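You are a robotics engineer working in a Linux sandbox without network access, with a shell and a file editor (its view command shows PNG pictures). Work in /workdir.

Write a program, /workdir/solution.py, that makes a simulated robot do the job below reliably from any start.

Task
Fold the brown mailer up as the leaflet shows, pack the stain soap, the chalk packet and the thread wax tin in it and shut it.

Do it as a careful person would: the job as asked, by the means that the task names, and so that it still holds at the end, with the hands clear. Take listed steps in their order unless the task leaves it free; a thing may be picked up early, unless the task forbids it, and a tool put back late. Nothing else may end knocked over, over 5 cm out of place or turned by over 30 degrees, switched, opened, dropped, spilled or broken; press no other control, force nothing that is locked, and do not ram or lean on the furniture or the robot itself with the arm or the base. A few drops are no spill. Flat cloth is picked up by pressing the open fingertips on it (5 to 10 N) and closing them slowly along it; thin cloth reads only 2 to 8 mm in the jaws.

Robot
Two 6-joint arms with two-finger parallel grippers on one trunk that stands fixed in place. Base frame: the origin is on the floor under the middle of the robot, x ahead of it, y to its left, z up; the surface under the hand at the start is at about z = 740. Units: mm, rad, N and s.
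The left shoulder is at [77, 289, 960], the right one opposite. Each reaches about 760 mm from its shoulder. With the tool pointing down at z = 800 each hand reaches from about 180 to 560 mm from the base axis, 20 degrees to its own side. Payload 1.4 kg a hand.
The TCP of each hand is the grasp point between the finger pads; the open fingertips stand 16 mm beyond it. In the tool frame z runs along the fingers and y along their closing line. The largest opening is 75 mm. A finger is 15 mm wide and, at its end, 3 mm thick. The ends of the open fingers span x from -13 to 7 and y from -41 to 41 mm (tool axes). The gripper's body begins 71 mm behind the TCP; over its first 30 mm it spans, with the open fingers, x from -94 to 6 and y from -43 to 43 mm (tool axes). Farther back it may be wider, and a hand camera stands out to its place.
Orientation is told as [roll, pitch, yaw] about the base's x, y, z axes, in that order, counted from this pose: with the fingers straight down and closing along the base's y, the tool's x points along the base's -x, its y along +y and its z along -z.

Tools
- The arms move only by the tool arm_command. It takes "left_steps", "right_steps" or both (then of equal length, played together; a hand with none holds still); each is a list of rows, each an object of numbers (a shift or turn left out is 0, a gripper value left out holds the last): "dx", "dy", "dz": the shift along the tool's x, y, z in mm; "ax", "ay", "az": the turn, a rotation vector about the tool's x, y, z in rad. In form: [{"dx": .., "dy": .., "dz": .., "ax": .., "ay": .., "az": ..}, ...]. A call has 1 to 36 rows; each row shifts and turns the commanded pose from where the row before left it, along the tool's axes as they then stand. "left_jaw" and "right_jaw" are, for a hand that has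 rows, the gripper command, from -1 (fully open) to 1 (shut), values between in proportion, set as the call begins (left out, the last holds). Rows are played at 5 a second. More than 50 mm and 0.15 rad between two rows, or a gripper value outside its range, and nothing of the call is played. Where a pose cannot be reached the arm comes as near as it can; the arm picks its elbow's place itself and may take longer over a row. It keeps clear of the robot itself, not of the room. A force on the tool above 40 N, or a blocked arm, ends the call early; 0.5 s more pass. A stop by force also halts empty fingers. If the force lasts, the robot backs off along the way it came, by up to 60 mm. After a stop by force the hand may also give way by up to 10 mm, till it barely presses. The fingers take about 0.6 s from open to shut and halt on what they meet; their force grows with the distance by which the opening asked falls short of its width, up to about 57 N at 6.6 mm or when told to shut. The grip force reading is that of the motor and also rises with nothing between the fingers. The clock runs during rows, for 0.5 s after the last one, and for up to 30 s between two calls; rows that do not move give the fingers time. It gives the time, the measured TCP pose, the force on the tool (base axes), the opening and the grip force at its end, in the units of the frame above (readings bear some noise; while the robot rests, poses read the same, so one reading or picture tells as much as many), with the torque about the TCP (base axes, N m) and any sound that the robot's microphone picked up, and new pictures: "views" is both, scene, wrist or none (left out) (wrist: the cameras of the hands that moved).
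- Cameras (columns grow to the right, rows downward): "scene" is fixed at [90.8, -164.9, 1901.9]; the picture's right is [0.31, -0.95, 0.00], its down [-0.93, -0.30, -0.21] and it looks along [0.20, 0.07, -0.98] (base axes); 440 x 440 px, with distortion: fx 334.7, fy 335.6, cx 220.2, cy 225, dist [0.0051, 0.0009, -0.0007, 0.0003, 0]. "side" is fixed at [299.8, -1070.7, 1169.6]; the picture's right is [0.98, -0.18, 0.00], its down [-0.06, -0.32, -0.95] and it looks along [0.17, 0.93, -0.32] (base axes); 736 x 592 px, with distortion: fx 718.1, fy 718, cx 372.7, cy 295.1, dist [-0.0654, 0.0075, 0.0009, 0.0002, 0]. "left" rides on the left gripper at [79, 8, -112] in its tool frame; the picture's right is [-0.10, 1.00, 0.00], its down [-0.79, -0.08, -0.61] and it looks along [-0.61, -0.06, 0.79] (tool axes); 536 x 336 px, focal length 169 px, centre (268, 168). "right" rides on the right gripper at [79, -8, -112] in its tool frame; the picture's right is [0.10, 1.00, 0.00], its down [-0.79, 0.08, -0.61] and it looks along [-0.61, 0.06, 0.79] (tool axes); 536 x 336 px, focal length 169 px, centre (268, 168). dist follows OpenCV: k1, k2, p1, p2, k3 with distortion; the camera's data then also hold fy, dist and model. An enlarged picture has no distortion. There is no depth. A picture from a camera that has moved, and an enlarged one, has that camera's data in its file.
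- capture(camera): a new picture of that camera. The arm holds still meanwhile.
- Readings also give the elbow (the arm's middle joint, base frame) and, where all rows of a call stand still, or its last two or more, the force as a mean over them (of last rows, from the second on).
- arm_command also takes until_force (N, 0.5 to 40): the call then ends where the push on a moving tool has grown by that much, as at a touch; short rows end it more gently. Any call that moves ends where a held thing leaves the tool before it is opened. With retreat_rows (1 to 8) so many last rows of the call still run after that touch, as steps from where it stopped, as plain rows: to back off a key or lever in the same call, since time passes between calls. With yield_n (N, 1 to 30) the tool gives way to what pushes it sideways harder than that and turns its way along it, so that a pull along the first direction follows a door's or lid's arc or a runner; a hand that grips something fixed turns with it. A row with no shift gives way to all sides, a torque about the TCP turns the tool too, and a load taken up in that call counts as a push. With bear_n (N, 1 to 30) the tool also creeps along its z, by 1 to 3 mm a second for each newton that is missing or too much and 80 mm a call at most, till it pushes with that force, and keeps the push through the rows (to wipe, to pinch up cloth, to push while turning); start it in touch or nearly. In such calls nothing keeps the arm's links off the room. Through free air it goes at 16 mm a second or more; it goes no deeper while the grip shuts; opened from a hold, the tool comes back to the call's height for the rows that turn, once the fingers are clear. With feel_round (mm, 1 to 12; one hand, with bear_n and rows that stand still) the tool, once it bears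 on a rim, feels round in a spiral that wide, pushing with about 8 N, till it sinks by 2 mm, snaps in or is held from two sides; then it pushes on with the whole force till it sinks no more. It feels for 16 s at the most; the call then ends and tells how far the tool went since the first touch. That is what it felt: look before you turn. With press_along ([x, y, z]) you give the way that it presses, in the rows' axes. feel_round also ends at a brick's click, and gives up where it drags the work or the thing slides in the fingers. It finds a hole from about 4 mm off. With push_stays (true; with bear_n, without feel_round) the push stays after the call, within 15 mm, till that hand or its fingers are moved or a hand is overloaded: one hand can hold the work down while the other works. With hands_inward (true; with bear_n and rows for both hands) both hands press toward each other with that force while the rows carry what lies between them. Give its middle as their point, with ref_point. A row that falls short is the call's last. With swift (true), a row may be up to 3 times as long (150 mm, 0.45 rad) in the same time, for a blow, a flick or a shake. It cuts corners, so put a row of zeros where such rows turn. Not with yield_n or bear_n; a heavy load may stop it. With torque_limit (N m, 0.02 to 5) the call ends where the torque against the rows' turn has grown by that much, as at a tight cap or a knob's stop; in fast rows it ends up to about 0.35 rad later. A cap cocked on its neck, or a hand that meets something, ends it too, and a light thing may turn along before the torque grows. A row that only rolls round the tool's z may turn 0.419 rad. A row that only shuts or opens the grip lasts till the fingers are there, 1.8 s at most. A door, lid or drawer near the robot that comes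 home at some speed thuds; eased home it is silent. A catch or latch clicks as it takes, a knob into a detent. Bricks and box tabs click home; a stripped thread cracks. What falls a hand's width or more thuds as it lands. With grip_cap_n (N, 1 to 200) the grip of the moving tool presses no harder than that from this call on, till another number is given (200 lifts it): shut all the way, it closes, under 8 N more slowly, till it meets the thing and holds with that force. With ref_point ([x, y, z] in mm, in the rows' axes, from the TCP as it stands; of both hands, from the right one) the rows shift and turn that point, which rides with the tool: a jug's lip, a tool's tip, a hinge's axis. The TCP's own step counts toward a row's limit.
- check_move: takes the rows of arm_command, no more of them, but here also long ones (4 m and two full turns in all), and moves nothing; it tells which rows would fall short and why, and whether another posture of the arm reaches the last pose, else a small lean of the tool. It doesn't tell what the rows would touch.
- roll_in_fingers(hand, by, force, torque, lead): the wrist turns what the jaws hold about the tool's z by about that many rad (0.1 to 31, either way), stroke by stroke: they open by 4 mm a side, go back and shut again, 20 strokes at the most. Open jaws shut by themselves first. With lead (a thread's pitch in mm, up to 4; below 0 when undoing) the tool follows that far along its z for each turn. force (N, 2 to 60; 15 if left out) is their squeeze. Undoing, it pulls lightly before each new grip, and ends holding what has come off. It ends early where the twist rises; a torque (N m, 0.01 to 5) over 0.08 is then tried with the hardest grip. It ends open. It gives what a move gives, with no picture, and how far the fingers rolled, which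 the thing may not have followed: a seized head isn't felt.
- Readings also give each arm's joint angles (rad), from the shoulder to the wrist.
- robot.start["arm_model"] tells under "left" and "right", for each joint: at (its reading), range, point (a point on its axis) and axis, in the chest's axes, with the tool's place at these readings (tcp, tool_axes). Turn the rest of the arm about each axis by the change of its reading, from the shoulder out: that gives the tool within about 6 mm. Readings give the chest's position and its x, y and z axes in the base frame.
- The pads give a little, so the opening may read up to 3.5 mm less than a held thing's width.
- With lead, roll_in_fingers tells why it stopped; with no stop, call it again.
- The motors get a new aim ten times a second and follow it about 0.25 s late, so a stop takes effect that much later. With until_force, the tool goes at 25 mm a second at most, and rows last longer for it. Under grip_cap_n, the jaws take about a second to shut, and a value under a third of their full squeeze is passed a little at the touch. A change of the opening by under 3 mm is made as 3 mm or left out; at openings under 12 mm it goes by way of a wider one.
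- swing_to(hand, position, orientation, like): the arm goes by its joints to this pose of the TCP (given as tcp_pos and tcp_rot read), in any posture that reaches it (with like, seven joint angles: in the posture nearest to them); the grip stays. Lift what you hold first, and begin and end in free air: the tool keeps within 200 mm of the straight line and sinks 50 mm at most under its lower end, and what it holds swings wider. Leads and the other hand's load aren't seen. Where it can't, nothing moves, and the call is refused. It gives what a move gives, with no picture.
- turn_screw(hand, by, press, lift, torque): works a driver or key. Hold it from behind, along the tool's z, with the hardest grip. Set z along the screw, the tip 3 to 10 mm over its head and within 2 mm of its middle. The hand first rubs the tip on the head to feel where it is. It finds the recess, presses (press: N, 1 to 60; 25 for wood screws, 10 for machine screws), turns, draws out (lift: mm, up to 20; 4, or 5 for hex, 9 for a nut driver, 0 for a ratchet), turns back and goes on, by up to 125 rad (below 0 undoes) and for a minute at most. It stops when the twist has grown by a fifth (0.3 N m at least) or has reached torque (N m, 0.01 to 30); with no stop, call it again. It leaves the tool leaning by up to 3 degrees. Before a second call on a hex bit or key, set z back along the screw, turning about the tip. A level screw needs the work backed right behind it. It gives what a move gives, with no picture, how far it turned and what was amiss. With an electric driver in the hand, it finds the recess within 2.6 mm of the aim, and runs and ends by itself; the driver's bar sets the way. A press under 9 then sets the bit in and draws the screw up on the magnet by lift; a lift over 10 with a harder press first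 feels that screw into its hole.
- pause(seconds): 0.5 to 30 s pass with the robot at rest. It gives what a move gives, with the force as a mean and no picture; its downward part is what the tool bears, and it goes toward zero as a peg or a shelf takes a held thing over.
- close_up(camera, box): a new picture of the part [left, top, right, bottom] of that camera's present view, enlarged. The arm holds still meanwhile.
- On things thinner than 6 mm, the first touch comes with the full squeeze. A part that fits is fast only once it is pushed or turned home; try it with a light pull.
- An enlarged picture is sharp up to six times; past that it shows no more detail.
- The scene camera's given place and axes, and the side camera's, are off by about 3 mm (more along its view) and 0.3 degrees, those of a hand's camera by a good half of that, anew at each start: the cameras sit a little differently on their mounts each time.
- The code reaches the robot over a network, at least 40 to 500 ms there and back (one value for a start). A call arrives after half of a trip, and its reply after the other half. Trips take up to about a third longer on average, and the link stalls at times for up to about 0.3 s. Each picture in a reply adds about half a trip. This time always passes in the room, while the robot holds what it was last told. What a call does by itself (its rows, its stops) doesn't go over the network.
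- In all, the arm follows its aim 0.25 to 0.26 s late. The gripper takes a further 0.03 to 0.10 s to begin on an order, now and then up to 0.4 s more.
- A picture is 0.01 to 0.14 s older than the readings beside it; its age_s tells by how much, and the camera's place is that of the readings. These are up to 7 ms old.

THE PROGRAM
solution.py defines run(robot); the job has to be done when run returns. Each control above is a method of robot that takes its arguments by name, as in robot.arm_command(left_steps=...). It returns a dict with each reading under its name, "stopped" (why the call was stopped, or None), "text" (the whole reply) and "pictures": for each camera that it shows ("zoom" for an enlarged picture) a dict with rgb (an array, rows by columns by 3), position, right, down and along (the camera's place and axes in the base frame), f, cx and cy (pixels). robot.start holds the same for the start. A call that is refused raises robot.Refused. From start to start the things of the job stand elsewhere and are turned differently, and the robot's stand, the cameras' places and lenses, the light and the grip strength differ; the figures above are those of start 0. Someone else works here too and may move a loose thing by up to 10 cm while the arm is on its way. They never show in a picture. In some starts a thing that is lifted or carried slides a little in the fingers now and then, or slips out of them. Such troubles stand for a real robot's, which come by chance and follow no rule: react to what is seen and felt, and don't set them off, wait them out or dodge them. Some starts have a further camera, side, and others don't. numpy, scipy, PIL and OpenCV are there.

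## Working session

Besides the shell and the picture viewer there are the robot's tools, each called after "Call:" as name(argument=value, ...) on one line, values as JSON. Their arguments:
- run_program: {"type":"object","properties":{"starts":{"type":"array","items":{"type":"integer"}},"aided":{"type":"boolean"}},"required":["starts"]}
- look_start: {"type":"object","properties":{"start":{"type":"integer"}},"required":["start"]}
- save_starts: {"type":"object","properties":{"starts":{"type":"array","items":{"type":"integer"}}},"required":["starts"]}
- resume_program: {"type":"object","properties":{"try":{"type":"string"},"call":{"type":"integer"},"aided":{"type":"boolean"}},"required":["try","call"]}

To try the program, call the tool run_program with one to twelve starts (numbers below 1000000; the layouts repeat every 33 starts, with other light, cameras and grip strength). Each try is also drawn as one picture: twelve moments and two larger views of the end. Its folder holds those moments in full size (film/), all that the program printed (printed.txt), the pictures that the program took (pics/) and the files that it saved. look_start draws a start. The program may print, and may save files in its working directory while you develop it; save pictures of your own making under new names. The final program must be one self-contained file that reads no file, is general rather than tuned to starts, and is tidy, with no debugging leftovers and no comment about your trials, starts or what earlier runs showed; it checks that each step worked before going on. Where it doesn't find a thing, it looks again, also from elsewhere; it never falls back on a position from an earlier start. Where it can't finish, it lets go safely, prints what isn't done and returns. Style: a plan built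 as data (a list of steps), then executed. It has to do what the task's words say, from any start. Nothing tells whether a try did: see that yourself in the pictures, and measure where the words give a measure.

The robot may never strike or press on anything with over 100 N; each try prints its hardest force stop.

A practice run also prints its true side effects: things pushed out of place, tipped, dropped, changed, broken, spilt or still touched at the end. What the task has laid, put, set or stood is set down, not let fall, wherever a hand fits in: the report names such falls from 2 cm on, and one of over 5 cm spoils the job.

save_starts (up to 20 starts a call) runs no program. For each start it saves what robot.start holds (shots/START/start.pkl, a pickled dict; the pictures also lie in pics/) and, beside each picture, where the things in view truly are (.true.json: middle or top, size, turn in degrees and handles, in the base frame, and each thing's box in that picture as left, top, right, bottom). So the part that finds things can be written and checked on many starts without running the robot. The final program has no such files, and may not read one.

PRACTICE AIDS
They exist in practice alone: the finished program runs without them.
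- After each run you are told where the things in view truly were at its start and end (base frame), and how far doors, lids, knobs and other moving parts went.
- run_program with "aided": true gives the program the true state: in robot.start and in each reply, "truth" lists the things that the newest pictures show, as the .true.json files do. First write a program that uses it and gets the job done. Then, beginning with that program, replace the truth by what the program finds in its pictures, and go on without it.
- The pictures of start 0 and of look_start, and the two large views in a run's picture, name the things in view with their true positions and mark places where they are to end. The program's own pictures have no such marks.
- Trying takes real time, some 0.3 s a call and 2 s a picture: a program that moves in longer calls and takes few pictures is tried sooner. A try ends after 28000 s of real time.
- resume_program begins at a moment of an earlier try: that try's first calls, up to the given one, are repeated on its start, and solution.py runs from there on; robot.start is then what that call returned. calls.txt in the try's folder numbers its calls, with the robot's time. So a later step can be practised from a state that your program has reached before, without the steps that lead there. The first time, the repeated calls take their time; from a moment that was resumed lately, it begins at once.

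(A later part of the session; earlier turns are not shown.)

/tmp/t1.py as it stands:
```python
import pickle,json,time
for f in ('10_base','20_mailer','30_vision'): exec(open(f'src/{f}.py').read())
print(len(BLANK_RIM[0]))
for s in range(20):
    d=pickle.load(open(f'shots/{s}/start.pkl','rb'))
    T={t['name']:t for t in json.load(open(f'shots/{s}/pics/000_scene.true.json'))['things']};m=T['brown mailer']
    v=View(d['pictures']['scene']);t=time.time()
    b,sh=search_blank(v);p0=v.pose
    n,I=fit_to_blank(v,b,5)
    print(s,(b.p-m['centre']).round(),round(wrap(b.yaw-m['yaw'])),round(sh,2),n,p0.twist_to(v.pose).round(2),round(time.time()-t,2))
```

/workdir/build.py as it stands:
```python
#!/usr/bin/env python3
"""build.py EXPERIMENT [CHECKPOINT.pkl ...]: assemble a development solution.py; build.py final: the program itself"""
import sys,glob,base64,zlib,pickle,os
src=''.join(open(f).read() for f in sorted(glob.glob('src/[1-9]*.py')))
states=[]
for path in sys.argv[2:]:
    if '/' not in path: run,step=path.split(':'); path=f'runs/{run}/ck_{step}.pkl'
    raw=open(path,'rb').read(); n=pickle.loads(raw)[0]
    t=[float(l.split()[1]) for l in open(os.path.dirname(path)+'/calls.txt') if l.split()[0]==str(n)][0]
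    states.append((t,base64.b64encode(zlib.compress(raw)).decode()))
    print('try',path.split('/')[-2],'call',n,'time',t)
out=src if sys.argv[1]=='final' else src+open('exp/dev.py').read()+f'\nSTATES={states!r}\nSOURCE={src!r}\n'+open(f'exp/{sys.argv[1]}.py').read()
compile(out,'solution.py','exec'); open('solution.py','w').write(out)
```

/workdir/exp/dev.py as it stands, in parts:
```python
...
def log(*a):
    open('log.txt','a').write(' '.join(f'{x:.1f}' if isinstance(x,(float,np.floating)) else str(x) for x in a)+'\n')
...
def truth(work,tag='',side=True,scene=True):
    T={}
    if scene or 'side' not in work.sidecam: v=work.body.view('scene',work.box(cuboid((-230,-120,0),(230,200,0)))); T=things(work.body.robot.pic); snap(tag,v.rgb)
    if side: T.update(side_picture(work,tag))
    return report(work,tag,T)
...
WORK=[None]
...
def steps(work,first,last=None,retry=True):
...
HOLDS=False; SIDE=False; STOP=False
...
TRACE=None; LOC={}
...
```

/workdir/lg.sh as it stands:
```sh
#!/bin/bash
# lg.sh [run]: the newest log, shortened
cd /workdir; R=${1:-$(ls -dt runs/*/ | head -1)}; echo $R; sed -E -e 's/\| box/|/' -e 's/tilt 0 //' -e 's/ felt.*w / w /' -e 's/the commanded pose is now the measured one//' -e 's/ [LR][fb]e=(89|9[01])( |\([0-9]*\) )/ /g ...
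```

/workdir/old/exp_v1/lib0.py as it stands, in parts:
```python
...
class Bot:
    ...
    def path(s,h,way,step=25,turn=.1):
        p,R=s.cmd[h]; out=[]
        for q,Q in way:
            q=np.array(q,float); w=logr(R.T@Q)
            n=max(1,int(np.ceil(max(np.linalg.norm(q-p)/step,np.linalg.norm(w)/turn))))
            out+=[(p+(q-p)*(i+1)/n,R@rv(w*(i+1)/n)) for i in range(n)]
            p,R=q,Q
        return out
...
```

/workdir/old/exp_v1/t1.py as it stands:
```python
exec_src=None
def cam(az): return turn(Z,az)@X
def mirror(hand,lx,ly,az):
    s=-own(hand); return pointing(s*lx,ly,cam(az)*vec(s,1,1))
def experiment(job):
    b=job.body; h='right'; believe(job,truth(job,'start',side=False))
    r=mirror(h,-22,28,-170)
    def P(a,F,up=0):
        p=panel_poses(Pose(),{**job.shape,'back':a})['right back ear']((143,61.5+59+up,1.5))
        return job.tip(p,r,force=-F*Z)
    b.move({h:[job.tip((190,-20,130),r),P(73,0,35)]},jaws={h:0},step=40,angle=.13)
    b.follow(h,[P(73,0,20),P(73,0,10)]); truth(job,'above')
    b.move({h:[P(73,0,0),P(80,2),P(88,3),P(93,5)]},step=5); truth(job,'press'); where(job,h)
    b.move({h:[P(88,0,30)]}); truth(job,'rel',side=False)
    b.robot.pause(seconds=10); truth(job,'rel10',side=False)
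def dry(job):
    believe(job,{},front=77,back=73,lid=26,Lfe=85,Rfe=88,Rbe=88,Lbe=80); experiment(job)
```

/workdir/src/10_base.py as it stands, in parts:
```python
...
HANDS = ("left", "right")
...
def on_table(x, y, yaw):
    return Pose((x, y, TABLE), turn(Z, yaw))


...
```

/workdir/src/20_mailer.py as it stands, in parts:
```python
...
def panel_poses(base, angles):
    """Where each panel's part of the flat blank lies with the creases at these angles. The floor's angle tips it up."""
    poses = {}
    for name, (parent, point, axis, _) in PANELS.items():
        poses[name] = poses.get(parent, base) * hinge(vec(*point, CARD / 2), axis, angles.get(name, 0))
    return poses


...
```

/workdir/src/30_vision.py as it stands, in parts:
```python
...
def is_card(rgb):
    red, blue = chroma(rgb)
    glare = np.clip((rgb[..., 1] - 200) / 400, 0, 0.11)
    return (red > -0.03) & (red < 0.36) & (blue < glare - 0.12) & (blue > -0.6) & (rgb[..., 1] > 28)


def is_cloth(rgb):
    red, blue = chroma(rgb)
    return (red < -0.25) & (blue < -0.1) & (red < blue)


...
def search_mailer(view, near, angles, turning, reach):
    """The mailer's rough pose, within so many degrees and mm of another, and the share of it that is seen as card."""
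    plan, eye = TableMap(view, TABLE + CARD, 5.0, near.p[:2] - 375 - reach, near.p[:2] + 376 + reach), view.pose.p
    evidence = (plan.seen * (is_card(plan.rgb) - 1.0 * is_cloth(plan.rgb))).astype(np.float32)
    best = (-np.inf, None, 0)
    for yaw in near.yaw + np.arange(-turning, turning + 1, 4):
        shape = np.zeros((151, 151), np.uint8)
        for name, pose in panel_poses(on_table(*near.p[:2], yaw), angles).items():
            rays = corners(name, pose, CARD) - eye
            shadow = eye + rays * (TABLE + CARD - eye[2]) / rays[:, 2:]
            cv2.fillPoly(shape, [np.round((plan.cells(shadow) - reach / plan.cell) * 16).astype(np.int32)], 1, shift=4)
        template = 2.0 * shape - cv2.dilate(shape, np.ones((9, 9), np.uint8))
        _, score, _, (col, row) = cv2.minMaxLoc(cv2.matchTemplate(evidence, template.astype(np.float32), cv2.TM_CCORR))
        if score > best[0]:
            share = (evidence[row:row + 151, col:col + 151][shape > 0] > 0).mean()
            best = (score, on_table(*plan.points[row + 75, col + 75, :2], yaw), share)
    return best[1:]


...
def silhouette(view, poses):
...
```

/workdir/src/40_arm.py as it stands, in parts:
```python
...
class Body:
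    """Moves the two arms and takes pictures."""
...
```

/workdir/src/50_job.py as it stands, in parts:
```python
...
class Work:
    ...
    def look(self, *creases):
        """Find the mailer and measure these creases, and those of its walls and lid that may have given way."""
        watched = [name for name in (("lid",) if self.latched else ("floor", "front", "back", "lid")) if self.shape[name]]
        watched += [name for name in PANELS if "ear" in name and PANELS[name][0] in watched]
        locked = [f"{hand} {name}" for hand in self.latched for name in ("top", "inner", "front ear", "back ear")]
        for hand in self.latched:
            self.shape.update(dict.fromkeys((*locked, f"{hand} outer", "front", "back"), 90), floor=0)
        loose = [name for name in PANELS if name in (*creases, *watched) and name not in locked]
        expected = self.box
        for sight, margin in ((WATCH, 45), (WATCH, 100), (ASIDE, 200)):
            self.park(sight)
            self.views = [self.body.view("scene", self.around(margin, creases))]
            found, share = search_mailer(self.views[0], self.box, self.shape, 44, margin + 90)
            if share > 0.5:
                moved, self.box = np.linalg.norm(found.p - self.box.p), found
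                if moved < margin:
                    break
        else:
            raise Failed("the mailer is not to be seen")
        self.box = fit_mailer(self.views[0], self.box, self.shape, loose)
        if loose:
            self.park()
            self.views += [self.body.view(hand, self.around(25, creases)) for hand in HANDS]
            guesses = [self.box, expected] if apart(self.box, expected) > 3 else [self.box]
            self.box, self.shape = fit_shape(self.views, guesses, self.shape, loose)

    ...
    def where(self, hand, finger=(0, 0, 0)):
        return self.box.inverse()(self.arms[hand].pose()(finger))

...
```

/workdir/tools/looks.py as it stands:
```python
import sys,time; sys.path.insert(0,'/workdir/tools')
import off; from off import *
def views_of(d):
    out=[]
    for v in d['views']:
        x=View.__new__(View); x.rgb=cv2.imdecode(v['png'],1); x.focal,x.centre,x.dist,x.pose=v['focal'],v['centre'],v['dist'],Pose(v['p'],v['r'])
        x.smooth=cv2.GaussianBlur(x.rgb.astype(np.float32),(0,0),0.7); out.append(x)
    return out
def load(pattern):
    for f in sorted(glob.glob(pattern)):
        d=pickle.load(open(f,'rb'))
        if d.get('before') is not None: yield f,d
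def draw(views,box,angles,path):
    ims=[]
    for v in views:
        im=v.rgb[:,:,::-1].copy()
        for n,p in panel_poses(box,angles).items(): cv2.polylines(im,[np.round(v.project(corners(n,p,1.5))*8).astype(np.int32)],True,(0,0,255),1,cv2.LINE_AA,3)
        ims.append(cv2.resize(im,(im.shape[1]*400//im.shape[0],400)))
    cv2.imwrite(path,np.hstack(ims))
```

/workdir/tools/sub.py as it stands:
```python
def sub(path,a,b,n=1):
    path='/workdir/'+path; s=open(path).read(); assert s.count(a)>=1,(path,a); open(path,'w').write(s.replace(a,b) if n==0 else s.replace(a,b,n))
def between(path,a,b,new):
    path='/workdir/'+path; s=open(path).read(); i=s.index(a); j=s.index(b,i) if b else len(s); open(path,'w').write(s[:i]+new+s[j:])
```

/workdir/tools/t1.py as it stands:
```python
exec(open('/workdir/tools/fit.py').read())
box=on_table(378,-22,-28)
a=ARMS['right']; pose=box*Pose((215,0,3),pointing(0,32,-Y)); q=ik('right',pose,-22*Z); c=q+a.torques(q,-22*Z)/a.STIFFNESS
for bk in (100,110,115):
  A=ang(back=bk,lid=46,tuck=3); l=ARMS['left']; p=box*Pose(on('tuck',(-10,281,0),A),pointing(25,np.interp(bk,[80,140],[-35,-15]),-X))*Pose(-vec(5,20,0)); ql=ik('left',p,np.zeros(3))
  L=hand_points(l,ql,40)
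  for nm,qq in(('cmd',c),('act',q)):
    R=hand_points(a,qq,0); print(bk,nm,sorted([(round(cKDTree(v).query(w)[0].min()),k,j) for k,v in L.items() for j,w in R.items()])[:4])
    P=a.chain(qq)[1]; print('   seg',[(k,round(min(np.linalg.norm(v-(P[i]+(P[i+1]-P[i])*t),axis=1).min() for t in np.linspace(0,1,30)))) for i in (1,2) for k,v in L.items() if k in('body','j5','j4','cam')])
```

```bash
cd /workdir && cat exp/dev.py; cat exp/all.py; N=25 ./lg.sh runs/122_start34; ls runs/122_start34/pics | tail -20
```

```text
# ---- development harness
import pickle, base64, zlib, traceback, time as _time
np.set_printoptions(precision=1, suppress=True, linewidth=220)
_SNAP=[0]; TAG=['']
def log(*a):
    open('log.txt','a').write(' '.join(f'{x:.1f}' if isinstance(x,(float,np.floating)) else str(x) for x in a)+'\n')
class Counted:
    def __init__(s,robot,n=0): s._r=robot; s.n=n; s.start=robot.start; s.Refused=robot.Refused; s.last=robot.start; s.pic=robot.start; s.T={}
    def __getattr__(s,name):
        f=getattr(s._r,name)
        def g(**kw):
            if name=='pause' and HOLDS: where(WORK[0],*HANDS); truth(WORK[0],'hold',side=False)
            r=f(**kw); s.n+=1; s.last=r
            if 'time' in r: s.lastmove=r
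            if r.get('pictures'): s.pic=r; s.T.update(things(r))
            extra=[f'{k}: {v}' for k,v in r.items() if not any(w in k for w in ('stops so far','tcp','force','torque','grip_','joint','elbow','chest','time','text','stopped','truth','pictures','taken'))]
            if r.get('stopped'): extra.append(r['stopped'])
            if extra and name!='check_move': log('   note',s.n,extra)
            return r
        return g
SHORT=lambda n:n.replace("brown mailer ","").replace('left ','L').replace('right ','R').replace(' wall','').replace('wall ','').replace('lid wing','wing').replace('front ear','fe').replace('back ear','be').replace(' flap','')
ORDER='floor front back Lfe Rfe Lbe Rbe Louter Ltop Linner Router Rtop Rinner lid Lwing Rwing tuck'.split()
LONG={SHORT(n):n for n in PANELS}
def angles_of(T):
    A={SHORT(n):t['now'] for n,t in T.items() if 'now' in t}
    m=T.get('brown mailer')
    if m: A['floor']=m['tilt']
    if m and m['tilt']<3:
        P={SHORT(n):t for n,t in T.items()}; frame=on_table(*m['centre'][:2],m['yaw'])
        for wall,k in (('back',1),('front',-1)):
            for e,sx in (('L',-1),('R',1)):
                n=e+wall[0]+'e'
                if wall not in A and n in P:
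                    c=frame.inverse()(P[n]['centre']); G=np.arange(0,170,2.)
                    A[wall]=G[np.argmin([np.linalg.norm((panel_poses(Pose(),{wall:g,LONG[n]:A[n]})[LONG[n]]((sx*128.7,k*96.6,1.5))-c)[1:]) for g in G])]
    return A
def snap(tag,rgb):
    cv2.imwrite(f's{_SNAP[0]:03d}_{tag.replace(" ","_")}.jpg',rgb[:,:,::-1]); _SNAP[0]+=1
def report(work,tag,T):
    A=angles_of(T); m=T.get('brown mailer'); out=''
    if m:
        out='box %.0f %.0f %.0f tilt %d'%(*m['centre'][:2],m['yaw'],m['tilt'])
        if work.box: out+=' err %.1f %.1f %.1f'%(*((work.box*work.panel('floor')).p[:2]-m['centre'][:2]),wrap(work.box.yaw-m['yaw']))
    items=[]
    for it in ITEMS:
        if it.name in T and work.box and np.abs(work.box.inverse()(T[it.name]['centre'])[:2]).max()<130:
            t=T[it.name]; fr=on_table(*m['centre'][:2],m['yaw']) if m else work.box
            items.append('%s(%.0f %.0f %.0f y%.0f t%d)'%(it.name.split()[-1],*fr.inverse()(t['centre']),wrap(t['yaw']-fr.yaw),t['tilt']))
    log(f'[{work.body.robot.n}] {tag}:',' '.join(f'{k}={A[k]:.0f}'+(f'({work.shape[LONG[k]]:.0f})' if abs(A[k]-work.shape[LONG[k]])>3.5 else '') for k in ORDER if k in A and (abs(A[k])>1.5 or work.shape[LONG[k]])),'|',out,*items)
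    return A
def things(r): return {t['name']:t for t in r.get('truth',[])}
def side_picture(work,tag,point=None,size=460):
    b=work.body
    if 'side' not in work.sidecam: return {}
    v=View(work.sidecam['side']);m=work.box((0,20,70)) if point is None else point;u=v.project(m);k=size/2*v.focal[0]/v.pose.inverse()(m)[2]
    H,W=v.rgb.shape[:2];k=min(k,H/1.6-1);u=np.clip(u,[k,k*.8],[W-k,H-k*.8])
    r=b.robot.close_up(camera='side',box=[int(u[0]-k),int(u[1]-k*.8),int(u[0]+k),int(u[1]+k*.8)])
    snap(tag,r['pictures']['zoom']['rgb']); return things(r)
def truth(work,tag='',side=True,scene=True):
    T={}
    if scene or 'side' not in work.sidecam: v=work.body.view('scene',work.box(cuboid((-230,-120,0),(230,200,0)))); T=things(work.body.robot.pic); snap(tag,v.rgb)
    if side: T.update(side_picture(work,tag))
    return report(work,tag,T)
def keep(work,tag,views,T,before=None):
    pickle.dump(dict(tag=tag,views=[dict(png=cv2.imencode('.png',v.rgb)[1],focal=v.focal,centre=v.centre,dist=v.dist,p=v.pose.p,r=v.pose.r) for v in views],before=before,box=work.box and (work.box.p,work.box.yaw),shape=dict(work.shape),truth=T,angles={LONG[k]:v for k,v in angles_of(T).items()}),open(f'look_{work.body.robot.n:04d}.pkl','wb'))
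def where(work,*hands,tag=''):
    for h in hands:
        a=work.arms[h];p=a.pose()
        log('   ',tag,h[0],'tip',work.box.inverse()(p.p),'miss',work.box.r.T@(p.p-a.goal.p),'read',-work.box.r.T@a.force,'felt','w',a.width)
_look=Work.look
def strip(views,h=330): return np.hstack([cv2.resize(v.rgb,(v.rgb.shape[1]*h//v.rgb.shape[0],h),interpolation=cv2.INTER_AREA) for v in views])
def look(self,*loose,**k):
    r=self.body.robot; r.T={}; before=(self.box.p,self.box.yaw,dict(self.shape),loose); self.views=[]
    try: return _look(self,*loose,**k)
    finally:
        if self.views:
            T=r.T; snap(TAG[0],strip(self.views))
            if SIDE and self.shape['front']: T.update(side_picture(self,TAG[0]))
            keep(self,TAG[0],self.views,T,before); A=report(self,TAG[0],T)
            if FEED: self.shape.update({LONG[k]:v for k,v in A.items() if LONG[k] in loose})
Work.look=look
FEED=False
_find=find_item
def find_item(view,item,*a,**k):
    p=_find(view,item,*a,**k); r=WORK[0].body.robot; t=things(r.pic).get(item.name); cam=list(r.pic['pictures'])[0]
    log(f'    [{r.n}] {cam} {item.name}:',None if p is None else '%.0f %.0f %.0f'%(*p.p[:2],p.yaw),'' if not t else 'true %.0f %.0f %.0f y%.0f t%d'%(*t['centre'],t['yaw'],t['tilt']))
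    if cam in HANDS: keep(WORK[0],'wrist '+item.name,[view],things(r.pic))
    return p
WORK=[None]
def enc(o):
    if isinstance(o,Item): return ('@item',o.name)
    if isinstance(o,Counted): return None
    if isinstance(o,list) and o and isinstance(o[0],View): return []
    if isinstance(o,TableMap): return ('@obj','TableMap',dict(cell=o.cell,low=o.low))
    if isinstance(o,(Work,Body,Arm,Pose,View,Table)): return ('@obj',type(o).__name__,enc(o.__dict__))
    if isinstance(o,dict): return {enc(k):enc(v) for k,v in o.items()}
    if isinstance(o,(list,tuple)): return type(o)(enc(v) for v in o)
    if isinstance(o,np.ndarray) and o.ndim==3 and o.size>1e5: return ('@zeros',o.shape,str(o.dtype))
    if isinstance(o,np.ndarray) and o.size>5e4: return ('@half',np.minimum(o,255).astype(np.uint8))
    return o
def dec(o):
    if isinstance(o,tuple) and o and isinstance(o[0],str) and o[0][:1]=='@':
        if o[0]=='@obj': c=globals()[o[1]];x=c.__new__(c);x.__dict__.update(dec(o[2]));return x
        if o[0]=='@zeros': return np.zeros(o[1],o[2])
        if o[0]=='@half': return o[1].astype(float)
        if o[0]=='@item': return next(i for i in ITEMS if i.name==o[1])
    if isinstance(o,dict): return {dec(k):dec(v) for k,v in o.items()}
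    if isinstance(o,(list,tuple)): return type(o)(dec(v) for v in o)
    return o
def checkpoint(work,name,nxt):
    pickle.dump((work.body.robot.n,nxt,enc(work)),open(f'ck_{name}.pkl','wb'))
def short_name(entry): return entry[1].__name__+''.join('_'+(a.name.split()[-1] if isinstance(a,Item) else a[0] if isinstance(a,str) else str(len(a))) for a in entry[2])
def steps(work,first,last=None,retry=True):
    names=[short_name(e) for e in PLAN]
    a=names.index(first) if first else 0; b=names.index(last)+1 if last else len(PLAN)
    for i in range(a,b):
        TAG[0]=names[i]
        if getattr(work,'again',0): work.again=False; amiss(work,PLAN[i])
        checkpoint(work,names[i],names[i])
        if retry:
            if not attempt(work,PLAN[i]): log('GAVE UP at',names[i]); return False
        else: PLAN[i][1](work,*PLAN[i][2])
    checkpoint(work,names[b] if b<len(PLAN) else 'end',names[b] if b<len(PLAN) else None)
    log('END calls',work.body.robot.n); return True
_let_go=Work.let_go
def let_go(self):
    log(f'[{self.body.robot.n}] TROUBLE in',TAG[0],':',traceback.format_exc().strip().split('\n')[-1],'@',[f'{f.name}:{f.lineno}' for f in traceback.extract_tb(sys.exc_info()[2])][1:])
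    if self.box: where(self,*HANDS); truth(self,'trouble')
    COUNT[TAG[0]]=COUNT.get(TAG[0],0)+1
    if STOP is True or isinstance(STOP,str) and TAG[0].startswith(STOP) or STOP and STOP==COUNT[TAG[0]]: raise SystemExit
    _let_go(self)
    self.again=True; checkpoint(self,f'{TAG[0]}_{COUNT[TAG[0]]}',TAG[0]); self.again=False
COUNT={}
Work.let_go=let_go
import sys
HOLDS=False; SIDE=False; STOP=False
def run(robot):
    nxt=None
    if STATES:
        t,STATE=min(STATES,key=lambda s:abs(s[0]-robot.start['time'])); assert abs(t-robot.start['time'])<1.5,(t,robot.start['time'])
        n,nxt,e=pickle.loads(zlib.decompress(base64.b64decode(STATE))); work=dec(e); work.body.robot=Counted(robot,n); work.arms=work.body.arms
        work.body.__dict__.setdefault('clicks',0); work.__dict__.setdefault('curled',set()); work.__dict__.setdefault('laden',set()); work.__dict__.setdefault('latched',{h for h in HANDS if work.shape[h+' outer']>80})
    else:
        work=Work(Counted(robot)); work.sidecam={k:v for k,v in robot.start['pictures'].items() if k=='side'}
    WORK[0]=work
    try: experiment(work,nxt)
    except SystemExit: pass
    except Exception:
        log(traceback.format_exc())
        if work.box: where(work,*HANDS); truth(work,'crash')
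TRACE=None; LOC={}
_play=Body.play
def play(self,commands,*a,**k):
    _play(self,commands,*a,**k)
    w=WORK[0]; f=sys._getframe(1)
    while f.f_code.co_name in ('play','drive','move','follow','travel','grip'): f=f.f_back
    if TRACE and w.box and sys._getframe(1).f_code.co_name!='play':
        LOC.clear(); LOC.update(f.f_locals)
        mode=TRACE(f.f_code.co_name,f.f_lineno,self.robot.n)
        if mode: where(w,*commands,tag=f'{self.robot.n} {f.f_code.co_name}:{f.f_lineno}')
        if mode and mode>1: truth(w,f'{f.f_code.co_name}{f.f_lineno}',side=mode>2,scene=mode!=3)
        if mode==5:
            for h in commands: snap('wrist',self.view(h).rgb)
Body.play=play
def line(text,nth=0):
    return [i+1 for i,l in enumerate(SOURCE.split('\n')) if text in l][nth]
def experiment(work,nxt):
    global TRACE,HOLDS
    HOLDS=True
    TRACE=lambda f,l,n: 1 if f in ('curl_flap','roll_side','squeeze','catch','press','hold_side','fold_ear') else 0
    steps(work,nxt)
runs/122_start34
[595] TROUBLE in pack_tin : <run_path>.Failed: the mailer is not to be seen @ ['amiss:1888', 'look:1993', 'look:1033']
     l tip [-517.1 -201.9  228.9] miss [ 3.5  0.4 -1.1] read [-4.6  2.5  2.6] w 74.9
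     r tip [ 519.  -204.5  229.3] miss [-0.3 -0.9 -0.7] read [2.9 1.7 3.4] w 74.5
[597] trouble:  | 389 5 -90 err -6.1 -5.4 0.1 soap(-56 3 12 y-92 t0) packet(2 -18 11 y89 t0) tin(52 31 11 y-74 t0)
[606] pack_tin: front=90 | 389 5 -90 err -6.1 -5.4 0.1 soap(-56 3 12 y-92 t0) packet(2 -18 11 y89 t0) tin(52 31 11 y-74 t0)
[606] TROUBLE in pack_tin : <run_path>.Failed: the mailer is not to be seen @ ['amiss:1888', 'look:1993', 'look:1033']
     l tip [-519.1 -202.4  227.9] miss [ 1.6 -0.1 -2.1] read [-3.1  1.2  1.6] w 74.9
     r tip [ 517.6 -204.4  229.4] miss [-1.7 -0.7 -0.6] read [4.  2.9 2.5] w 74.5
[608] trouble:  | 389 5 -90 err -6.1 -5.4 0.1 soap(-56 3 12 y-92 t0) packet(2 -18 11 y89 t0) tin(52 31 11 y-74 t0)
[617] pack_tin: front=90 | 389 5 -90 err -6.1 -5.4 0.1 soap(-56 3 12 y-92 t0) packet(2 -18 11 y89 t0) tin(52 31 11 y-74 t0)
[617] TROUBLE in pack_tin : <run_path>.Failed: the mailer is not to be seen @ ['amiss:1888', 'look:1993', 'look:1033']
     l tip [-519.3 -201.7  229.1] miss [ 1.3  0.6 -0.9] read [-3.5  0.4  2.4] w 74.9
     r tip [ 519.2 -206.   230.1] miss [-0.1 -2.4  0.1] read [3.1 2.2 2.4] w 74.5
[619] trouble:  | 389 5 -90 err -6.1 -5.4 0.1 soap(-56 3 12 y-92 t0) packet(2 -18 11 y89 t0) tin(52 31 11 y-74 t0)
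[628] pack_tin: front=90 | 389 5 -90 err -6.1 -5.4 0.1 soap(-56 3 12 y-92 t0) packet(2 -18 11 y89 t0) tin(52 31 11 y-74 t0)
[628] TROUBLE in pack_tin : <run_path>.Failed: the mailer is not to be seen @ ['amiss:1888', 'look:1993', 'look:1033']
     l tip [-517.3 -201.   228.5] miss [ 3.4  1.3 -1.5] read [-4.   0.6  2.6] w 74.9
     r tip [ 519.5 -203.9  228.7] miss [ 0.2 -0.3 -1.3] read [2.1 1.3 1.4] w 74.5
[630] trouble:  | 389 5 -90 err -6.1 -5.4 0.1 soap(-56 3 12 y-92 t0) packet(2 -18 11 y89 t0) tin(52 31 11 y-74 t0)
[639] pack_tin: front=90 | 389 5 -90 err -6.1 -5.4 0.1 soap(-56 3 12 y-92 t0) packet(2 -18 11 y89 t0) tin(52 31 11 y-74 t0)
[639] TROUBLE in pack_tin : <run_path>.Failed: the mailer is not to be seen @ ['amiss:1888', 'look:1993', 'look:1033']
     l tip [-517.2 -201.   229. ] miss [ 3.4  1.3 -1. ] read [-4.3  2.3  3.2] w 74.9
     r tip [ 518.6 -204.9  229.3] miss [-0.7 -1.3 -0.7] read [3.9 1.3 3.1] w 74.5
[641] trouble:  | 389 5 -90 err -6.1 -5.4 0.1 soap(-56 3 12 y-92 t0) packet(2 -18 11 y89 t0) tin(52 31 11 y-74 t0)
GAVE UP at pack_tin
682_zoom.json
682_zoom.png
683_zoom.json
683_zoom.png
687_zoom.json
687_zoom.png
688_zoom.json
688_zoom.png
689_zoom.json
689_zoom.png
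693_zoom.json
693_zoom.png
694_zoom.json
694_zoom.png
698_zoom.json
698_zoom.png
699_zoom.json
699_zoom.png
700_zoom.json
700_zoom.png
```

View /workdir/runs/122_start34/s031_trouble.jpg

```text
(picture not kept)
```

```bash
cd /workdir && cat tools/off.py | head -30; cat > tools/share.py <<'EOF'
import sys; sys.path.insert(0,'/workdir/tools')
from looks import *
rows=[]
for f,d in load(sys.argv[1]):
    v=views_of(d)[0]; p,yaw,shape,loose=d['before']
    box=on_table(*d['box'][0][:2],d['box'][1])
    m=silhouette(v,panel_poses(box,shape))>0
    card=is_card(v.smooth); cloth=is_cloth(v.smooth)
    rows.append((card[m].mean(),cloth[m].mean(),f,d['tag']))
rows.sort()
for r in rows[:30]: print('%.2f %.2f %s %s'%r)
print('most cloth')
rows.sort(key=lambda r:-r[1])
for r in rows[:12]: print('%.2f %.2f %s %s'%r)
print(len(rows))
EOF
time python3 tools/share.py 'runs/1[12][028]_*/look_*.pkl'
```

```text
import glob,pickle,sys
for _f in sorted(glob.glob('/workdir/src/[1-9]*.py')): exec(compile(open(_f).read(),_f,'exec'))
np.set_printoptions(precision=1,suppress=True,linewidth=200)
def log(*a): print(*a)
def start(n): return pickle.load(open(f'/workdir/shots/{n}/start.pkl','rb'))
0.44 0.01 runs/122_start34/look_0639.pkl pack_tin
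0.44 0.01 runs/122_start34/look_0617.pkl pack_tin
0.44 0.01 runs/122_start34/look_0606.pkl pack_tin
0.44 0.01 runs/122_start34/look_0628.pkl pack_tin
0.44 0.01 runs/122_start34/look_0595.pkl pack_tin
0.45 0.01 runs/122_start34/look_0584.pkl pack_tin
0.56 0.00 runs/122_start34/look_0550.pkl pack_packet
0.59 0.02 runs/120_start37/look_0619.pkl fold_wing_l
0.60 0.09 runs/122_start34/look_0436.pkl roll_side_r
0.60 0.01 runs/120_start37/look_0580.pkl fold_wing_r
0.61 0.13 runs/122_start34/look_0488.pkl roll_side_l
0.63 0.00 runs/122_start34/look_0519.pkl pack_soap
0.65 0.00 runs/120_start37/look_0541.pkl pack_tin
0.65 0.00 runs/118_start13/look_0581.pkl pack_tin
0.69 0.01 runs/118_start18/look_0670.pkl fold_wing_l
0.69 0.01 runs/122_start38/look_0634.pkl fold_wing_l
0.69 0.00 runs/122_start67/look_0652.pkl fold_wing_r
0.69 0.00 runs/122_start67/look_0691.pkl fold_wing_l
0.70 0.00 runs/122_start67/look_0613.pkl pack_tin
0.70 0.01 runs/120_start40/look_0722.pkl fold_wing_l
0.70 0.00 runs/118_start13/look_0620.pkl fold_wing_r
0.70 0.01 runs/122_start38/look_0595.pkl fold_wing_r
0.70 0.01 runs/118_start0/look_0689.pkl fold_wing_l
0.70 0.00 runs/118_start18/look_0631.pkl fold_wing_r
0.70 0.00 runs/118_start13/look_0659.pkl fold_wing_l
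0.71 0.00 runs/122_start42/look_0666.pkl fold_wing_l
0.71 0.01 runs/120_start40/look_0683.pkl fold_wing_r
0.71 0.00 runs/118_start13/look_0552.pkl pack_packet
0.72 0.00 runs/122_start7/look_0682.pkl fold_wing_l
0.72 0.00 runs/118_start0/look_0650.pkl fold_wing_r
most cloth
0.79 0.18 runs/122_start67/look_0450.pkl roll_side_r
0.81 0.17 runs/120_start40/look_0466.pkl roll_side_r
0.80 0.16 runs/122_start67/look_0502.pkl roll_side_l
0.78 0.16 runs/122_start47/look_0130.pkl crease_back
0.81 0.16 runs/120_start37/look_0454.pkl roll_side_l
0.82 0.15 runs/122_start7/look_0465.pkl roll_side_r
0.79 0.15 runs/118_start13/look_0494.pkl roll_side_l
0.83 0.15 runs/118_start5/look_0492.pkl roll_side_r
0.82 0.15 runs/118_start0/look_0459.pkl roll_side_r
0.81 0.15 runs/122_start38/look_0463.pkl roll_side_l
0.83 0.15 runs/118_start16/look_0475.pkl roll_side_l
0.83 0.15 runs/120_start41/look_0496.pkl roll_side_l
917
real	0m13.999s
user	0m12.467s
sys	0m1.252s
```

```bash
cd /workdir && python3 - <<'EOF'
import sys; sys.path.insert(0,'tools')
from sub import *
sub('src/30_vision.py','''and the share of it that is seen as card."""''','''and by what share card outweighs cloth there."""''')
sub('src/30_vision.py','share = (evidence[row:row + 151, col:col + 151][shape > 0] > 0).mean()','share = evidence[row:row + 151, col:col + 151][shape > 0].mean()')
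sub('src/50_job.py','            if share > 0.5:','            if share > 0.2:')
EOF
for s in 47 49 52; do echo == $s; grep -n -B6 -A6 "TROUBLE in crease_back" runs/122_start$s/log.txt | cut -c1-260; done
```

```text
== 47
12-[96] calibrate_l_5:  | box 426 12 -29 tilt 0 err -5.8 3.4 0.5
13-[107] calibrate_r_5:  | box 426 12 -29 tilt 0 err -5.8 3.4 0.5
14-    111 catch:1115 r tip [  41.7 -111.8   10.8] miss [-0.3 -4.1 -0.6] read [ 0.5 -0.2 -1.8] felt w 56.1
15-    112 catch:1116 r tip [  42.6 -111.4    3.8] miss [ 0.6 -3.7  0.4] read [-1.1 -1.1 -9.6] felt w 56.1
16-    113 catch:1119 r tip [  41.5 -112.3    3.3] miss [-0.9 -9.5 -0.8] read [ 2.3  8.9 -7.5] felt w 56.4
17-   note 117 ['stopped in row 26 (left hand): the force on the tool passed its limit at 40 N (the readings are from after the stop); the commanded pose is now the measured one']
18:[117] TROUBLE in crease_back : <run_path>.Failed: an arm was stopped in row 26 (left hand): the force on the tool passed its limit at 40 N (the readings are from after the stop) @ ['crease_back:1452', 'move:846', 'drive:816', 'play:2073', 'play:794']
19-     l tip [-23.   88.4   4.9] miss [0. 0. 0.] read [ 0.5 -1.  -4. ] felt w 0.0
20-     r tip [ 42.9  80.1 176.7] miss [0. 0. 0.] read [-3.8 -4.7  0.3] felt w 56.1
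21-[119] trouble: floor=89(0) front=3 back=89(0) | box 456 65 -28 tilt 89 err -35.8 -49.6 -0.5
22-[130] crease_back: floor=37 front=1(8) back=37 | box 466 107 -10 tilt 37 err -6.3 1.1 0.3
23-     l tip [-22.   87.7   7.5] miss [-2.  -0.3  4.5] read [  5.7  -6.1 -22.7] felt w 0.0
24-     r tip [ 41.6 126.5 174.6] miss [-0.  -5.7 -8.5] read [ 4.2  6.5 -0.9] felt w 56.1
== 49
14-[110] calibrate_l_5:  | box 406 42 -31 tilt 0 err 6.6 -9.0 0.0
15-[119] calibrate_r_5:  | box 406 42 -31 tilt 0 err 6.6 -9.1 0.0
16-    123 catch:1115 r tip [  44.9 -110.3   10.5] miss [ 2.9 -2.6 -0.9] read [-0.1  0.7 -1.2] felt w 55.8
17-    124 catch:1116 r tip [  44.8 -109.9    3.3] miss [ 2.8 -2.2 -0.1] read [-1.1  0.1 -8.3] felt w 55.8
18-    125 catch:1119 r tip [  45.5 -110.9    2.9] miss [ 1.  -8.2 -0.4] read [ 2.4 11.4 -6.5] felt w 56.5
19-   note 129 ['stopped in row 26 (left hand): the force on the tool passed its limit at 40 N (the readings are from after the stop); the commanded pose is now the measured one']
20:[129] TROUBLE in crease_back : <run_path>.Failed: an arm was stopped in row 26 (left hand): the force on the tool passed its limit at 40 N (the readings are from after the stop) @ ['crease_back:1452', 'move:846', 'drive:816', 'play:2073', 'play:794']
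21-     l tip [-22.6  89.6   4.3] miss [0. 0. 0.] read [-0.1 -1.8 -3.4] felt w 0.0
22-     r tip [ 44.3  80.3 180.6] miss [0. 0. 0.] read [-2.5 -5.4  0.6] felt w 55.8
23-[131] trouble: floor=89(0) front=3 back=89(0) | box 437 94 -30 tilt 89 err -24.4 -61.1 -1.0
24-[142] crease_back: floor=37 front=1 back=37 | box 442 122 -13 tilt 37 err 6.4 -10.8 -0.5
25-     l tip [-24.   86.8   7. ] miss [-4.  -1.2  4. ] read [  4.3  -5.9 -23. ] felt w 0.0
26-     r tip [ 48.6 127.  156.7] miss [  6.7  -5.5 -26.4] read [2.9 6.1 0.3] felt w 56.2
== 52
12-[94] calibrate_l_5:  | box 415 21 -31 tilt 0 err -3.1 2.1 -0.4
13-[105] calibrate_r_5:  | box 415 21 -31 tilt 0 err -3.1 2.2 -0.4
14-    109 catch:1115 r tip [  40.8 -111.     9.2] miss [-1.2 -3.3 -2.2] read [-0.7  1.3 -1.9] felt w 55.6
15-    110 catch:1116 r tip [  41.7 -110.4    3.6] miss [-0.3 -2.7  0.1] read [ 0.5  1.1 -8.8] felt w 55.6
16-    111 catch:1119 r tip [  41.  -104.6    3.8] miss [-0.4 -1.9 -0. ] read [ 3.6  9.1 -2.8] felt w 56.0
17-   note 115 ['stopped in row 26 (left hand): the force on the tool passed its limit at 40 N (the readings are from after the stop); the commanded pose is now the measured one']
18:[115] TROUBLE in crease_back : <run_path>.Failed: an arm was stopped in row 26 (left hand): the force on the tool passed its limit at 40 N (the readings are from after the stop) @ ['crease_back:1452', 'move:846', 'drive:816', 'play:2073', 'play:794']
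19-     l tip [-22.7  89.    5.1] miss [0. 0. 0.] read [ 0.5 -1.6 -3.2] felt w 0.0
20-     r tip [ 42.2  79.4 174.2] miss [0. 0. 0.] read [-3.  -4.7  1.8] felt w 55.6
21-[117] trouble: floor=88(0) front=3 back=88(0) | box 447 71 -31 tilt 88 err -35.1 -47.8 -0.4
22-[128] crease_back: front=1 back=37 | box 441 63 -17 tilt 0 err -2.7 2.0 0.4
23-[138] crease_back: floor=5(0) front=0(14) back=6(1) Lfe=0(4) Rfe=0(8) Lbe=1 | box 427 23 -27 tilt 5 err -2.0 1.9 -0.2
24-    142 catch:1115 r tip [  42.3 -112.2   11. ] miss [ 0.3 -4.4 -0.5] read [-0.6  1.5 -2.5] felt w 55.6
```

```bash
cd /workdir && grep -H "TROUBLE in crease_back" runs/1[012]?_*/log.txt | cut -c1-170; for r in 118 120 122; do for d in runs/${r}_*; do echo -n "$d: "; grep -A1 -m1 -B2 "hold: floor" $d/log.txt | head -2 | cut -c1-100 | tr '\n' ' '; echo; done; done
```

```text
runs/104_start7/log.txt:[148] TROUBLE in crease_back : <run_path>.Failed: an arm was stopped in row 27 (left hand): the force on the tool passed its limit at 40 N (the re
runs/118_start12/log.txt:[133] TROUBLE in crease_back : <run_path>.Failed: an arm was stopped in row 12 (right hand): the force on the tool passed its limit at 40 N (the 
runs/118_start16/log.txt:[139] TROUBLE in crease_back : <run_path>.Failed: an arm was stopped in row 12 (right hand): the force on the tool passed its limit at 40 N (the 
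runs/118_start19/log.txt:[101] TROUBLE in crease_back : <run_path>.Failed: an arm was stopped in row 12 (right hand): the force on the tool passed its limit at 40 N (the 
runs/122_start47/log.txt:[117] TROUBLE in crease_back : <run_path>.Failed: an arm was stopped in row 26 (left hand): the force on the tool passed its limit at 40 N (the r
runs/122_start49/log.txt:[129] TROUBLE in crease_back : <run_path>.Failed: an arm was stopped in row 26 (left hand): the force on the tool passed its limit at 40 N (the r
runs/122_start52/log.txt:[115] TROUBLE in crease_back : <run_path>.Failed: an arm was stopped in row 26 (left hand): the force on the tool passed its limit at 40 N (the r
runs/118_start0:      l tip [-22.2  86.9   6. ] miss [-2.2 -1.1  3. ] read [  2.4  -5.6 -21.8] felt w 0.0      r tip [ 43.9 125.5 171.1] miss [  1.9  -7.  -12.1] read [3.7 8.  0.3] felt w 55.9 
runs/118_start10:      l tip [-21.5  85.3   5.3] miss [-1.5 -2.7  2.3] read [  3.9  -4.7 -21.6] felt w 0.0      r tip [ 44.1 124.6 169.7] miss [  2.1  -7.9 -13.4] read [ 3.1  7.8 -1. ] felt w 56.0 
runs/118_start12:      l tip [-22.8  85.9   4.8] miss [-2.8 -2.1  1.8] read [  3.7  -4.6 -19.7] felt w 0.0      r tip [ 44.3 124.8 169.1] miss [  2.3  -7.7 -14. ] read [3.5 8.3 0.1] felt w 56.2 
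runs/118_start13:      l tip [-21.4  88.    7.3] miss [-1.4  0.   4.3] read [  4.   -5.1 -21.3] felt w 0.0      r tip [ 42.7 124.  168.8] miss [  0.7  -8.5 -14.3] read [2.9 6.9 0.1] felt w 56.0 
runs/118_start14:      l tip [-23.1  86.9   6.8] miss [-3.1 -1.1  3.8] read [  5.   -5.1 -21.6] felt w 0.0      r tip [ 43.3 125.4 169.9] miss [  1.3  -7.1 -13.2] read [ 4.3  9.4 -0.1] felt w 56.0 
runs/118_start15:      l tip [-23.1  85.4   8.1] miss [-3.1 -2.6  5.1] read [  5.8  -4.7 -20.9] felt w 0.0      r tip [ 43.8 126.6 172.8] miss [  1.8  -5.9 -10.3] read [ 4.2  7.2 -1.1] felt w 56.2 
runs/118_start16:      l tip [-23.6  86.3   6.7] miss [-3.6 -1.7  3.7] read [  2.8  -5.1 -21.4] felt w 0.0      r tip [ 45.2 127.5 170.3] miss [  3.2  -5.  -12.8] read [ 3.2  9.6 -0.1] felt w 55.8 
runs/118_start17:      l tip [-21.6  85.3   4.2] miss [-1.6 -2.7  1.2] read [  2.   -4.4 -19. ] felt w 0.0      r tip [ 42.3 125.4 172.4] miss [  0.3  -7.1 -10.8] read [ 4.5  6.5 -0.3] felt w 55.9 
runs/118_start18:      l tip [-22.8  86.8   7.2] miss [-2.8 -1.2  4.2] read [  3.3  -4.9 -21.3] felt w 0.0      r tip [ 45.7 126.8 169.5] miss [  3.7  -5.7 -13.6] read [ 2.8  8.1 -0.2] felt w 55.8 
runs/118_start19:      l tip [-22.5  87.6   8.9] miss [-2.5 -0.4  5.9] read [  4.9  -5.8 -20.9] felt w 0.0      r tip [ 43.7 125.7 168.9] miss [  1.7  -6.8 -14.2] read [ 3.6  7.7 -0.2] felt w 56.6 
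runs/118_start5:      l tip [-24.   86.3   6.8] miss [-4.  -1.7  3.8] read [  2.9  -4.7 -21.5] felt w 0.0      r tip [ 43.8 127.5 171.3] miss [  1.8  -5.  -11.8] read [ 2.2  9.  -0.5] felt w 56.0 
runs/118_start9:      l tip [-22.3  86.9   6.1] miss [-2.3 -1.1  3.1] read [  4.1  -4.2 -20.4] felt w 0.0      r tip [ 42.6 126.6 171. ] miss [  0.6  -5.9 -12.1] read [5.  7.1 0. ] felt w 55.9 
runs/120_start33:      l tip [-21.6  85.5   5.5] miss [-1.6 -2.5  2.5] read [  3.1  -4.8 -20.9] felt w 0.0      r tip [ 45.8 126.1 169.2] miss [  3.8  -6.4 -14. ] read [ 3.6  9.2 -0.7] felt w 55.6 
runs/120_start34: 
runs/120_start35:      l tip [-21.9  87.2   6.7] miss [-1.9 -0.8  3.7] read [  3.9  -5.6 -21.7] felt w 0.0      r tip [ 41.8 123.7 171.5] miss [ -0.1  -8.8 -11.7] read [ 3.1  7.4 -0.4] felt w 55.9 
runs/120_start36:      l tip [-23.7  84.9   7.5] miss [-3.7 -3.1  4.5] read [  3.3  -4.8 -21.6] felt w 0.0      r tip [ 42.2 127.3 169.5] miss [  0.2  -5.2 -13.6] read [ 3.6  7.5 -0.9] felt w 55.9 
runs/120_start37:      l tip [-25.1  87.9   7.4] miss [-5.1 -0.1  4.4] read [  5.5  -6.3 -21.9] felt w 0.0      r tip [ 42.7 123.9 169.4] miss [  0.7  -8.6 -13.7] read [ 4.   8.  -1.1] felt w 56.0 
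runs/120_start39:      l tip [-22.7  87.1   6. ] miss [-2.7 -0.9  3. ] read [  2.7  -4.2 -20.5] felt w 0.0      r tip [ 43.1 127.  172.4] miss [  1.1  -5.5 -10.7] read [ 4.5  8.  -0.5] felt w 55.8 
runs/120_start40:      l tip [-23.7  87.    8. ] miss [-3.7 -1.   5. ] read [  5.4  -4.5 -21.3] felt w 0.0      r tip [ 41.2 125.2 170. ] miss [ -0.8  -7.3 -13.1] read [ 3.5  7.8 -1. ] felt w 55.9 
runs/120_start41:      l tip [-23.2  85.9   6.4] miss [-3.2 -2.1  3.4] read [  3.   -4.9 -21.7] felt w 0.0      r tip [ 42.4 123.5 168.8] miss [  0.4  -9.  -14.3] read [ 3.2  7.8 -1.4] felt w 55.9 
runs/120_start43:      l tip [-22.3  87.4   5.7] miss [-2.3 -0.6  2.7] read [  2.1  -5.4 -21.2] felt w 0.0      r tip [ 43.2 124.9 170.5] miss [  1.2  -7.6 -12.7] read [ 3.5  8.6 -0.5] felt w 56.0 
runs/120_start44:      l tip [-23.2  86.7   5.2] miss [-3.2 -1.3  2.2] read [  3.3  -3.6 -20.6] felt w 0.0      r tip [ 43.1 122.9 170.1] miss [  1.1  -9.6 -13.1] read [ 2.9  7.7 -0.4] felt w 55.9 
runs/120_start45:      l tip [-22.8  86.7   4.2] miss [-2.9 -1.3  1.2] read [  2.   -3.6 -18.9] felt w 0.0      r tip [ 43.5 121.7 164.9] miss [  1.5 -10.8 -18.3] read [ 4.7  8.9 -0.2] felt w 56.1 
runs/120_start46:      l tip [-25.4  84.9   7.5] miss [-5.4 -3.1  4.5] read [  3.7  -5.3 -21.9] felt w 0.0      r tip [ 42.2 122.3 170.8] miss [  0.2 -10.2 -12.3] read [ 3.5  7.  -0.5] felt w 55.9 
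runs/122_start34:      l tip [-22.4  86.3   7.5] miss [-2.4 -1.7  4.6] read [  4.   -4.4 -21.9] felt w 0.0      r tip [ 43.3 125.9 171.3] miss [  1.3  -6.6 -11.8] read [ 3.   9.1 -1.2] felt w 55.8 
runs/122_start38:      l tip [-22.7  85.1   6.4] miss [-2.7 -2.9  3.4] read [  2.3  -4.  -19.9] felt w 0.0      r tip [ 44.2 125.2 169.8] miss [  2.2  -7.3 -13.3] read [ 2.8  8.4 -0.9] felt w 56.7 
runs/122_start42:      l tip [-23.   86.8   6.6] miss [-3.  -1.2  3.6] read [  4.   -5.2 -20.7] felt w 0.0      r tip [ 44.8 125.  171.2] miss [  2.8  -7.5 -11.9] read [ 3.6  7.5 -0.2] felt w 56.2 
runs/122_start47:      l tip [-22.   87.7   7.5] miss [-2.  -0.3  4.5] read [  5.7  -6.1 -22.7] felt w 0.0      r tip [ 41.6 126.5 174.6] miss [-0.  -5.7 -8.5] read [ 4.2  6.5 -0.9] felt w 56.1 
runs/122_start48:      l tip [-25.4  85.6   7.7] miss [-5.4 -2.4  4.7] read [  6.1  -4.  -23.2] felt w 0.0      r tip [ 43.4 123.4 169.9] miss [  1.4  -9.2 -13.2] read [ 2.8  7.9 -0.1] felt w 56.0 
runs/122_start49:      l tip [-24.   86.8   7. ] miss [-4.  -1.2  4. ] read [  4.3  -5.9 -23. ] felt w 0.0      r tip [ 48.6 127.  156.7] miss [  6.7  -5.5 -26.4] read [2.9 6.1 0.3] felt w 56.2 
runs/122_start50:      l tip [-22.   86.7   4.3] miss [-2.  -1.3  1.3] read [  0.8  -5.8 -21.2] felt w 0.0      r tip [ 42.3 125.2 171.7] miss [  0.3  -7.3 -11.4] read [ 2.5  7.6 -0.7] felt w 55.5 
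runs/122_start51:      l tip [-21.7  85.6   7.9] miss [-1.7 -2.4  4.9] read [  4.2  -5.  -21.3] felt w 0.0      r tip [ 46.5 124.4 169.5] miss [  4.5  -8.1 -13.7] read [2.9 9.6 0.7] felt w 55.8 
runs/122_start52:      l tip [-21.8  87.1  10.1] miss [-1.8 -0.9  7.1] read [  5.1  -5.3 -22. ] felt w 0.0      r tip [ 43.6 126.8 169.9] miss [  1.6  -5.7 -13.2] read [4.3 9.3 0.4] felt w 55.6 
runs/122_start67:      l tip [-21.9  88.7   7.6] miss [-1.9  0.7  4.6] read [  2.   -5.4 -21.5] felt w 0.0      r tip [ 42.2 125.4 170.8] miss [  0.2  -7.1 -12.3] read [ 2.5  9.  -0.2] felt w 55.6 
runs/122_start7:      l tip [-23.1  87.8   7.7] miss [-3.1 -0.2  4.7] read [  5.1  -4.8 -22. ] felt w 0.0      r tip [ 45.  125.4 171.3] miss [  3.   -7.1 -11.9] read [ 3.1  8.2 -0.5] felt w 55.7 
runs/122_start76:      l tip [-21.5  86.5   6.3] miss [-1.5 -1.5  3.3] read [  3.5  -4.  -20.5] felt w 0.0      r tip [ 44.5 126.7 171.6] miss [  2.5  -5.8 -11.5] read [ 3.7  7.7 -1. ] felt w 55.8 
```

```bash
cd /workdir && sed -n 110,120p runs/122_start47/calls.txt | cut -c1-400; ls runs/122_start47/s0[01]*; cat exp/t1.py
```

```text
110 217.6 s arm_command
111 219.7 s arm_command
112 221.3 s arm_command
113 223.8 s arm_command
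114 227.8 s arm_command
115 230.7 s arm_command
116 233.7 s arm_command
117 239.5 s arm_command
118 239.7 s close_up
119 239.8 s close_up
120 241.9 s arm_command
runs/122_start47/s000_calibrate_l_7.jpg
runs/122_start47/s001_calibrate_r_7.jpg
runs/122_start47/s002_clear_table.jpg
runs/122_start47/s003_slide_blank.jpg
runs/122_start47/s004_slide_blank.jpg
runs/122_start47/s005_slide_blank.jpg
runs/122_start47/s006_calibrate_l_5.jpg
runs/122_start47/s007_calibrate_r_5.jpg
runs/122_start47/s008_trouble.jpg
runs/122_start47/s009_trouble.jpg
runs/122_start47/s010_crease_back.jpg
runs/122_start47/s011_hold.jpg
runs/122_start47/s012_crease_back.jpg
runs/122_start47/s013_hold.jpg
runs/122_start47/s014_crease_front.jpg
runs/122_start47/s015_fold_front.jpg
runs/122_start47/s016_hold.jpg
runs/122_start47/s017_fold_front.jpg
runs/122_start47/s018_hold.jpg
runs/122_start47/s019_fold_back.jpg
def experiment(work,nxt):
    global TRACE,STOP,HOLDS
    TRACE=lambda f,l,n: (2 if f=='drag' else 0)
    steps(work,nxt,'clear_table')
```

```bash
cd /workdir && cat > exp/t1.py <<'EOF'
_move=Body.move
def move(self,ways,step=25,**o):
    f=sys._getframe(1)
    if f.f_code.co_name=='crease_back' and step==15 and SPLIT:
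        w=ways['right']; work=WORK[0]
        _move(self,{'right':w[:-5]},step,**o); where(work,*HANDS)
        for x in w[-5:]:
            _move(self,{'right':[x]},step,**o); where(work,*HANDS); truth(work,'tip')
            log('   joints lag',np.degrees(work.arms['left'].sent-work.arms['left'].q))
    else: _move(self,ways,step,**o)
Body.move=move
SPLIT=True
def experiment(work,nxt):
    global TRACE,STOP,HOLDS
    STOP=True
    steps(work,nxt,'crease_back')
EOF
python3 build.py t1 122_start47:crease_back
```

```text
try 122_start47 call 107 time 207.0
```

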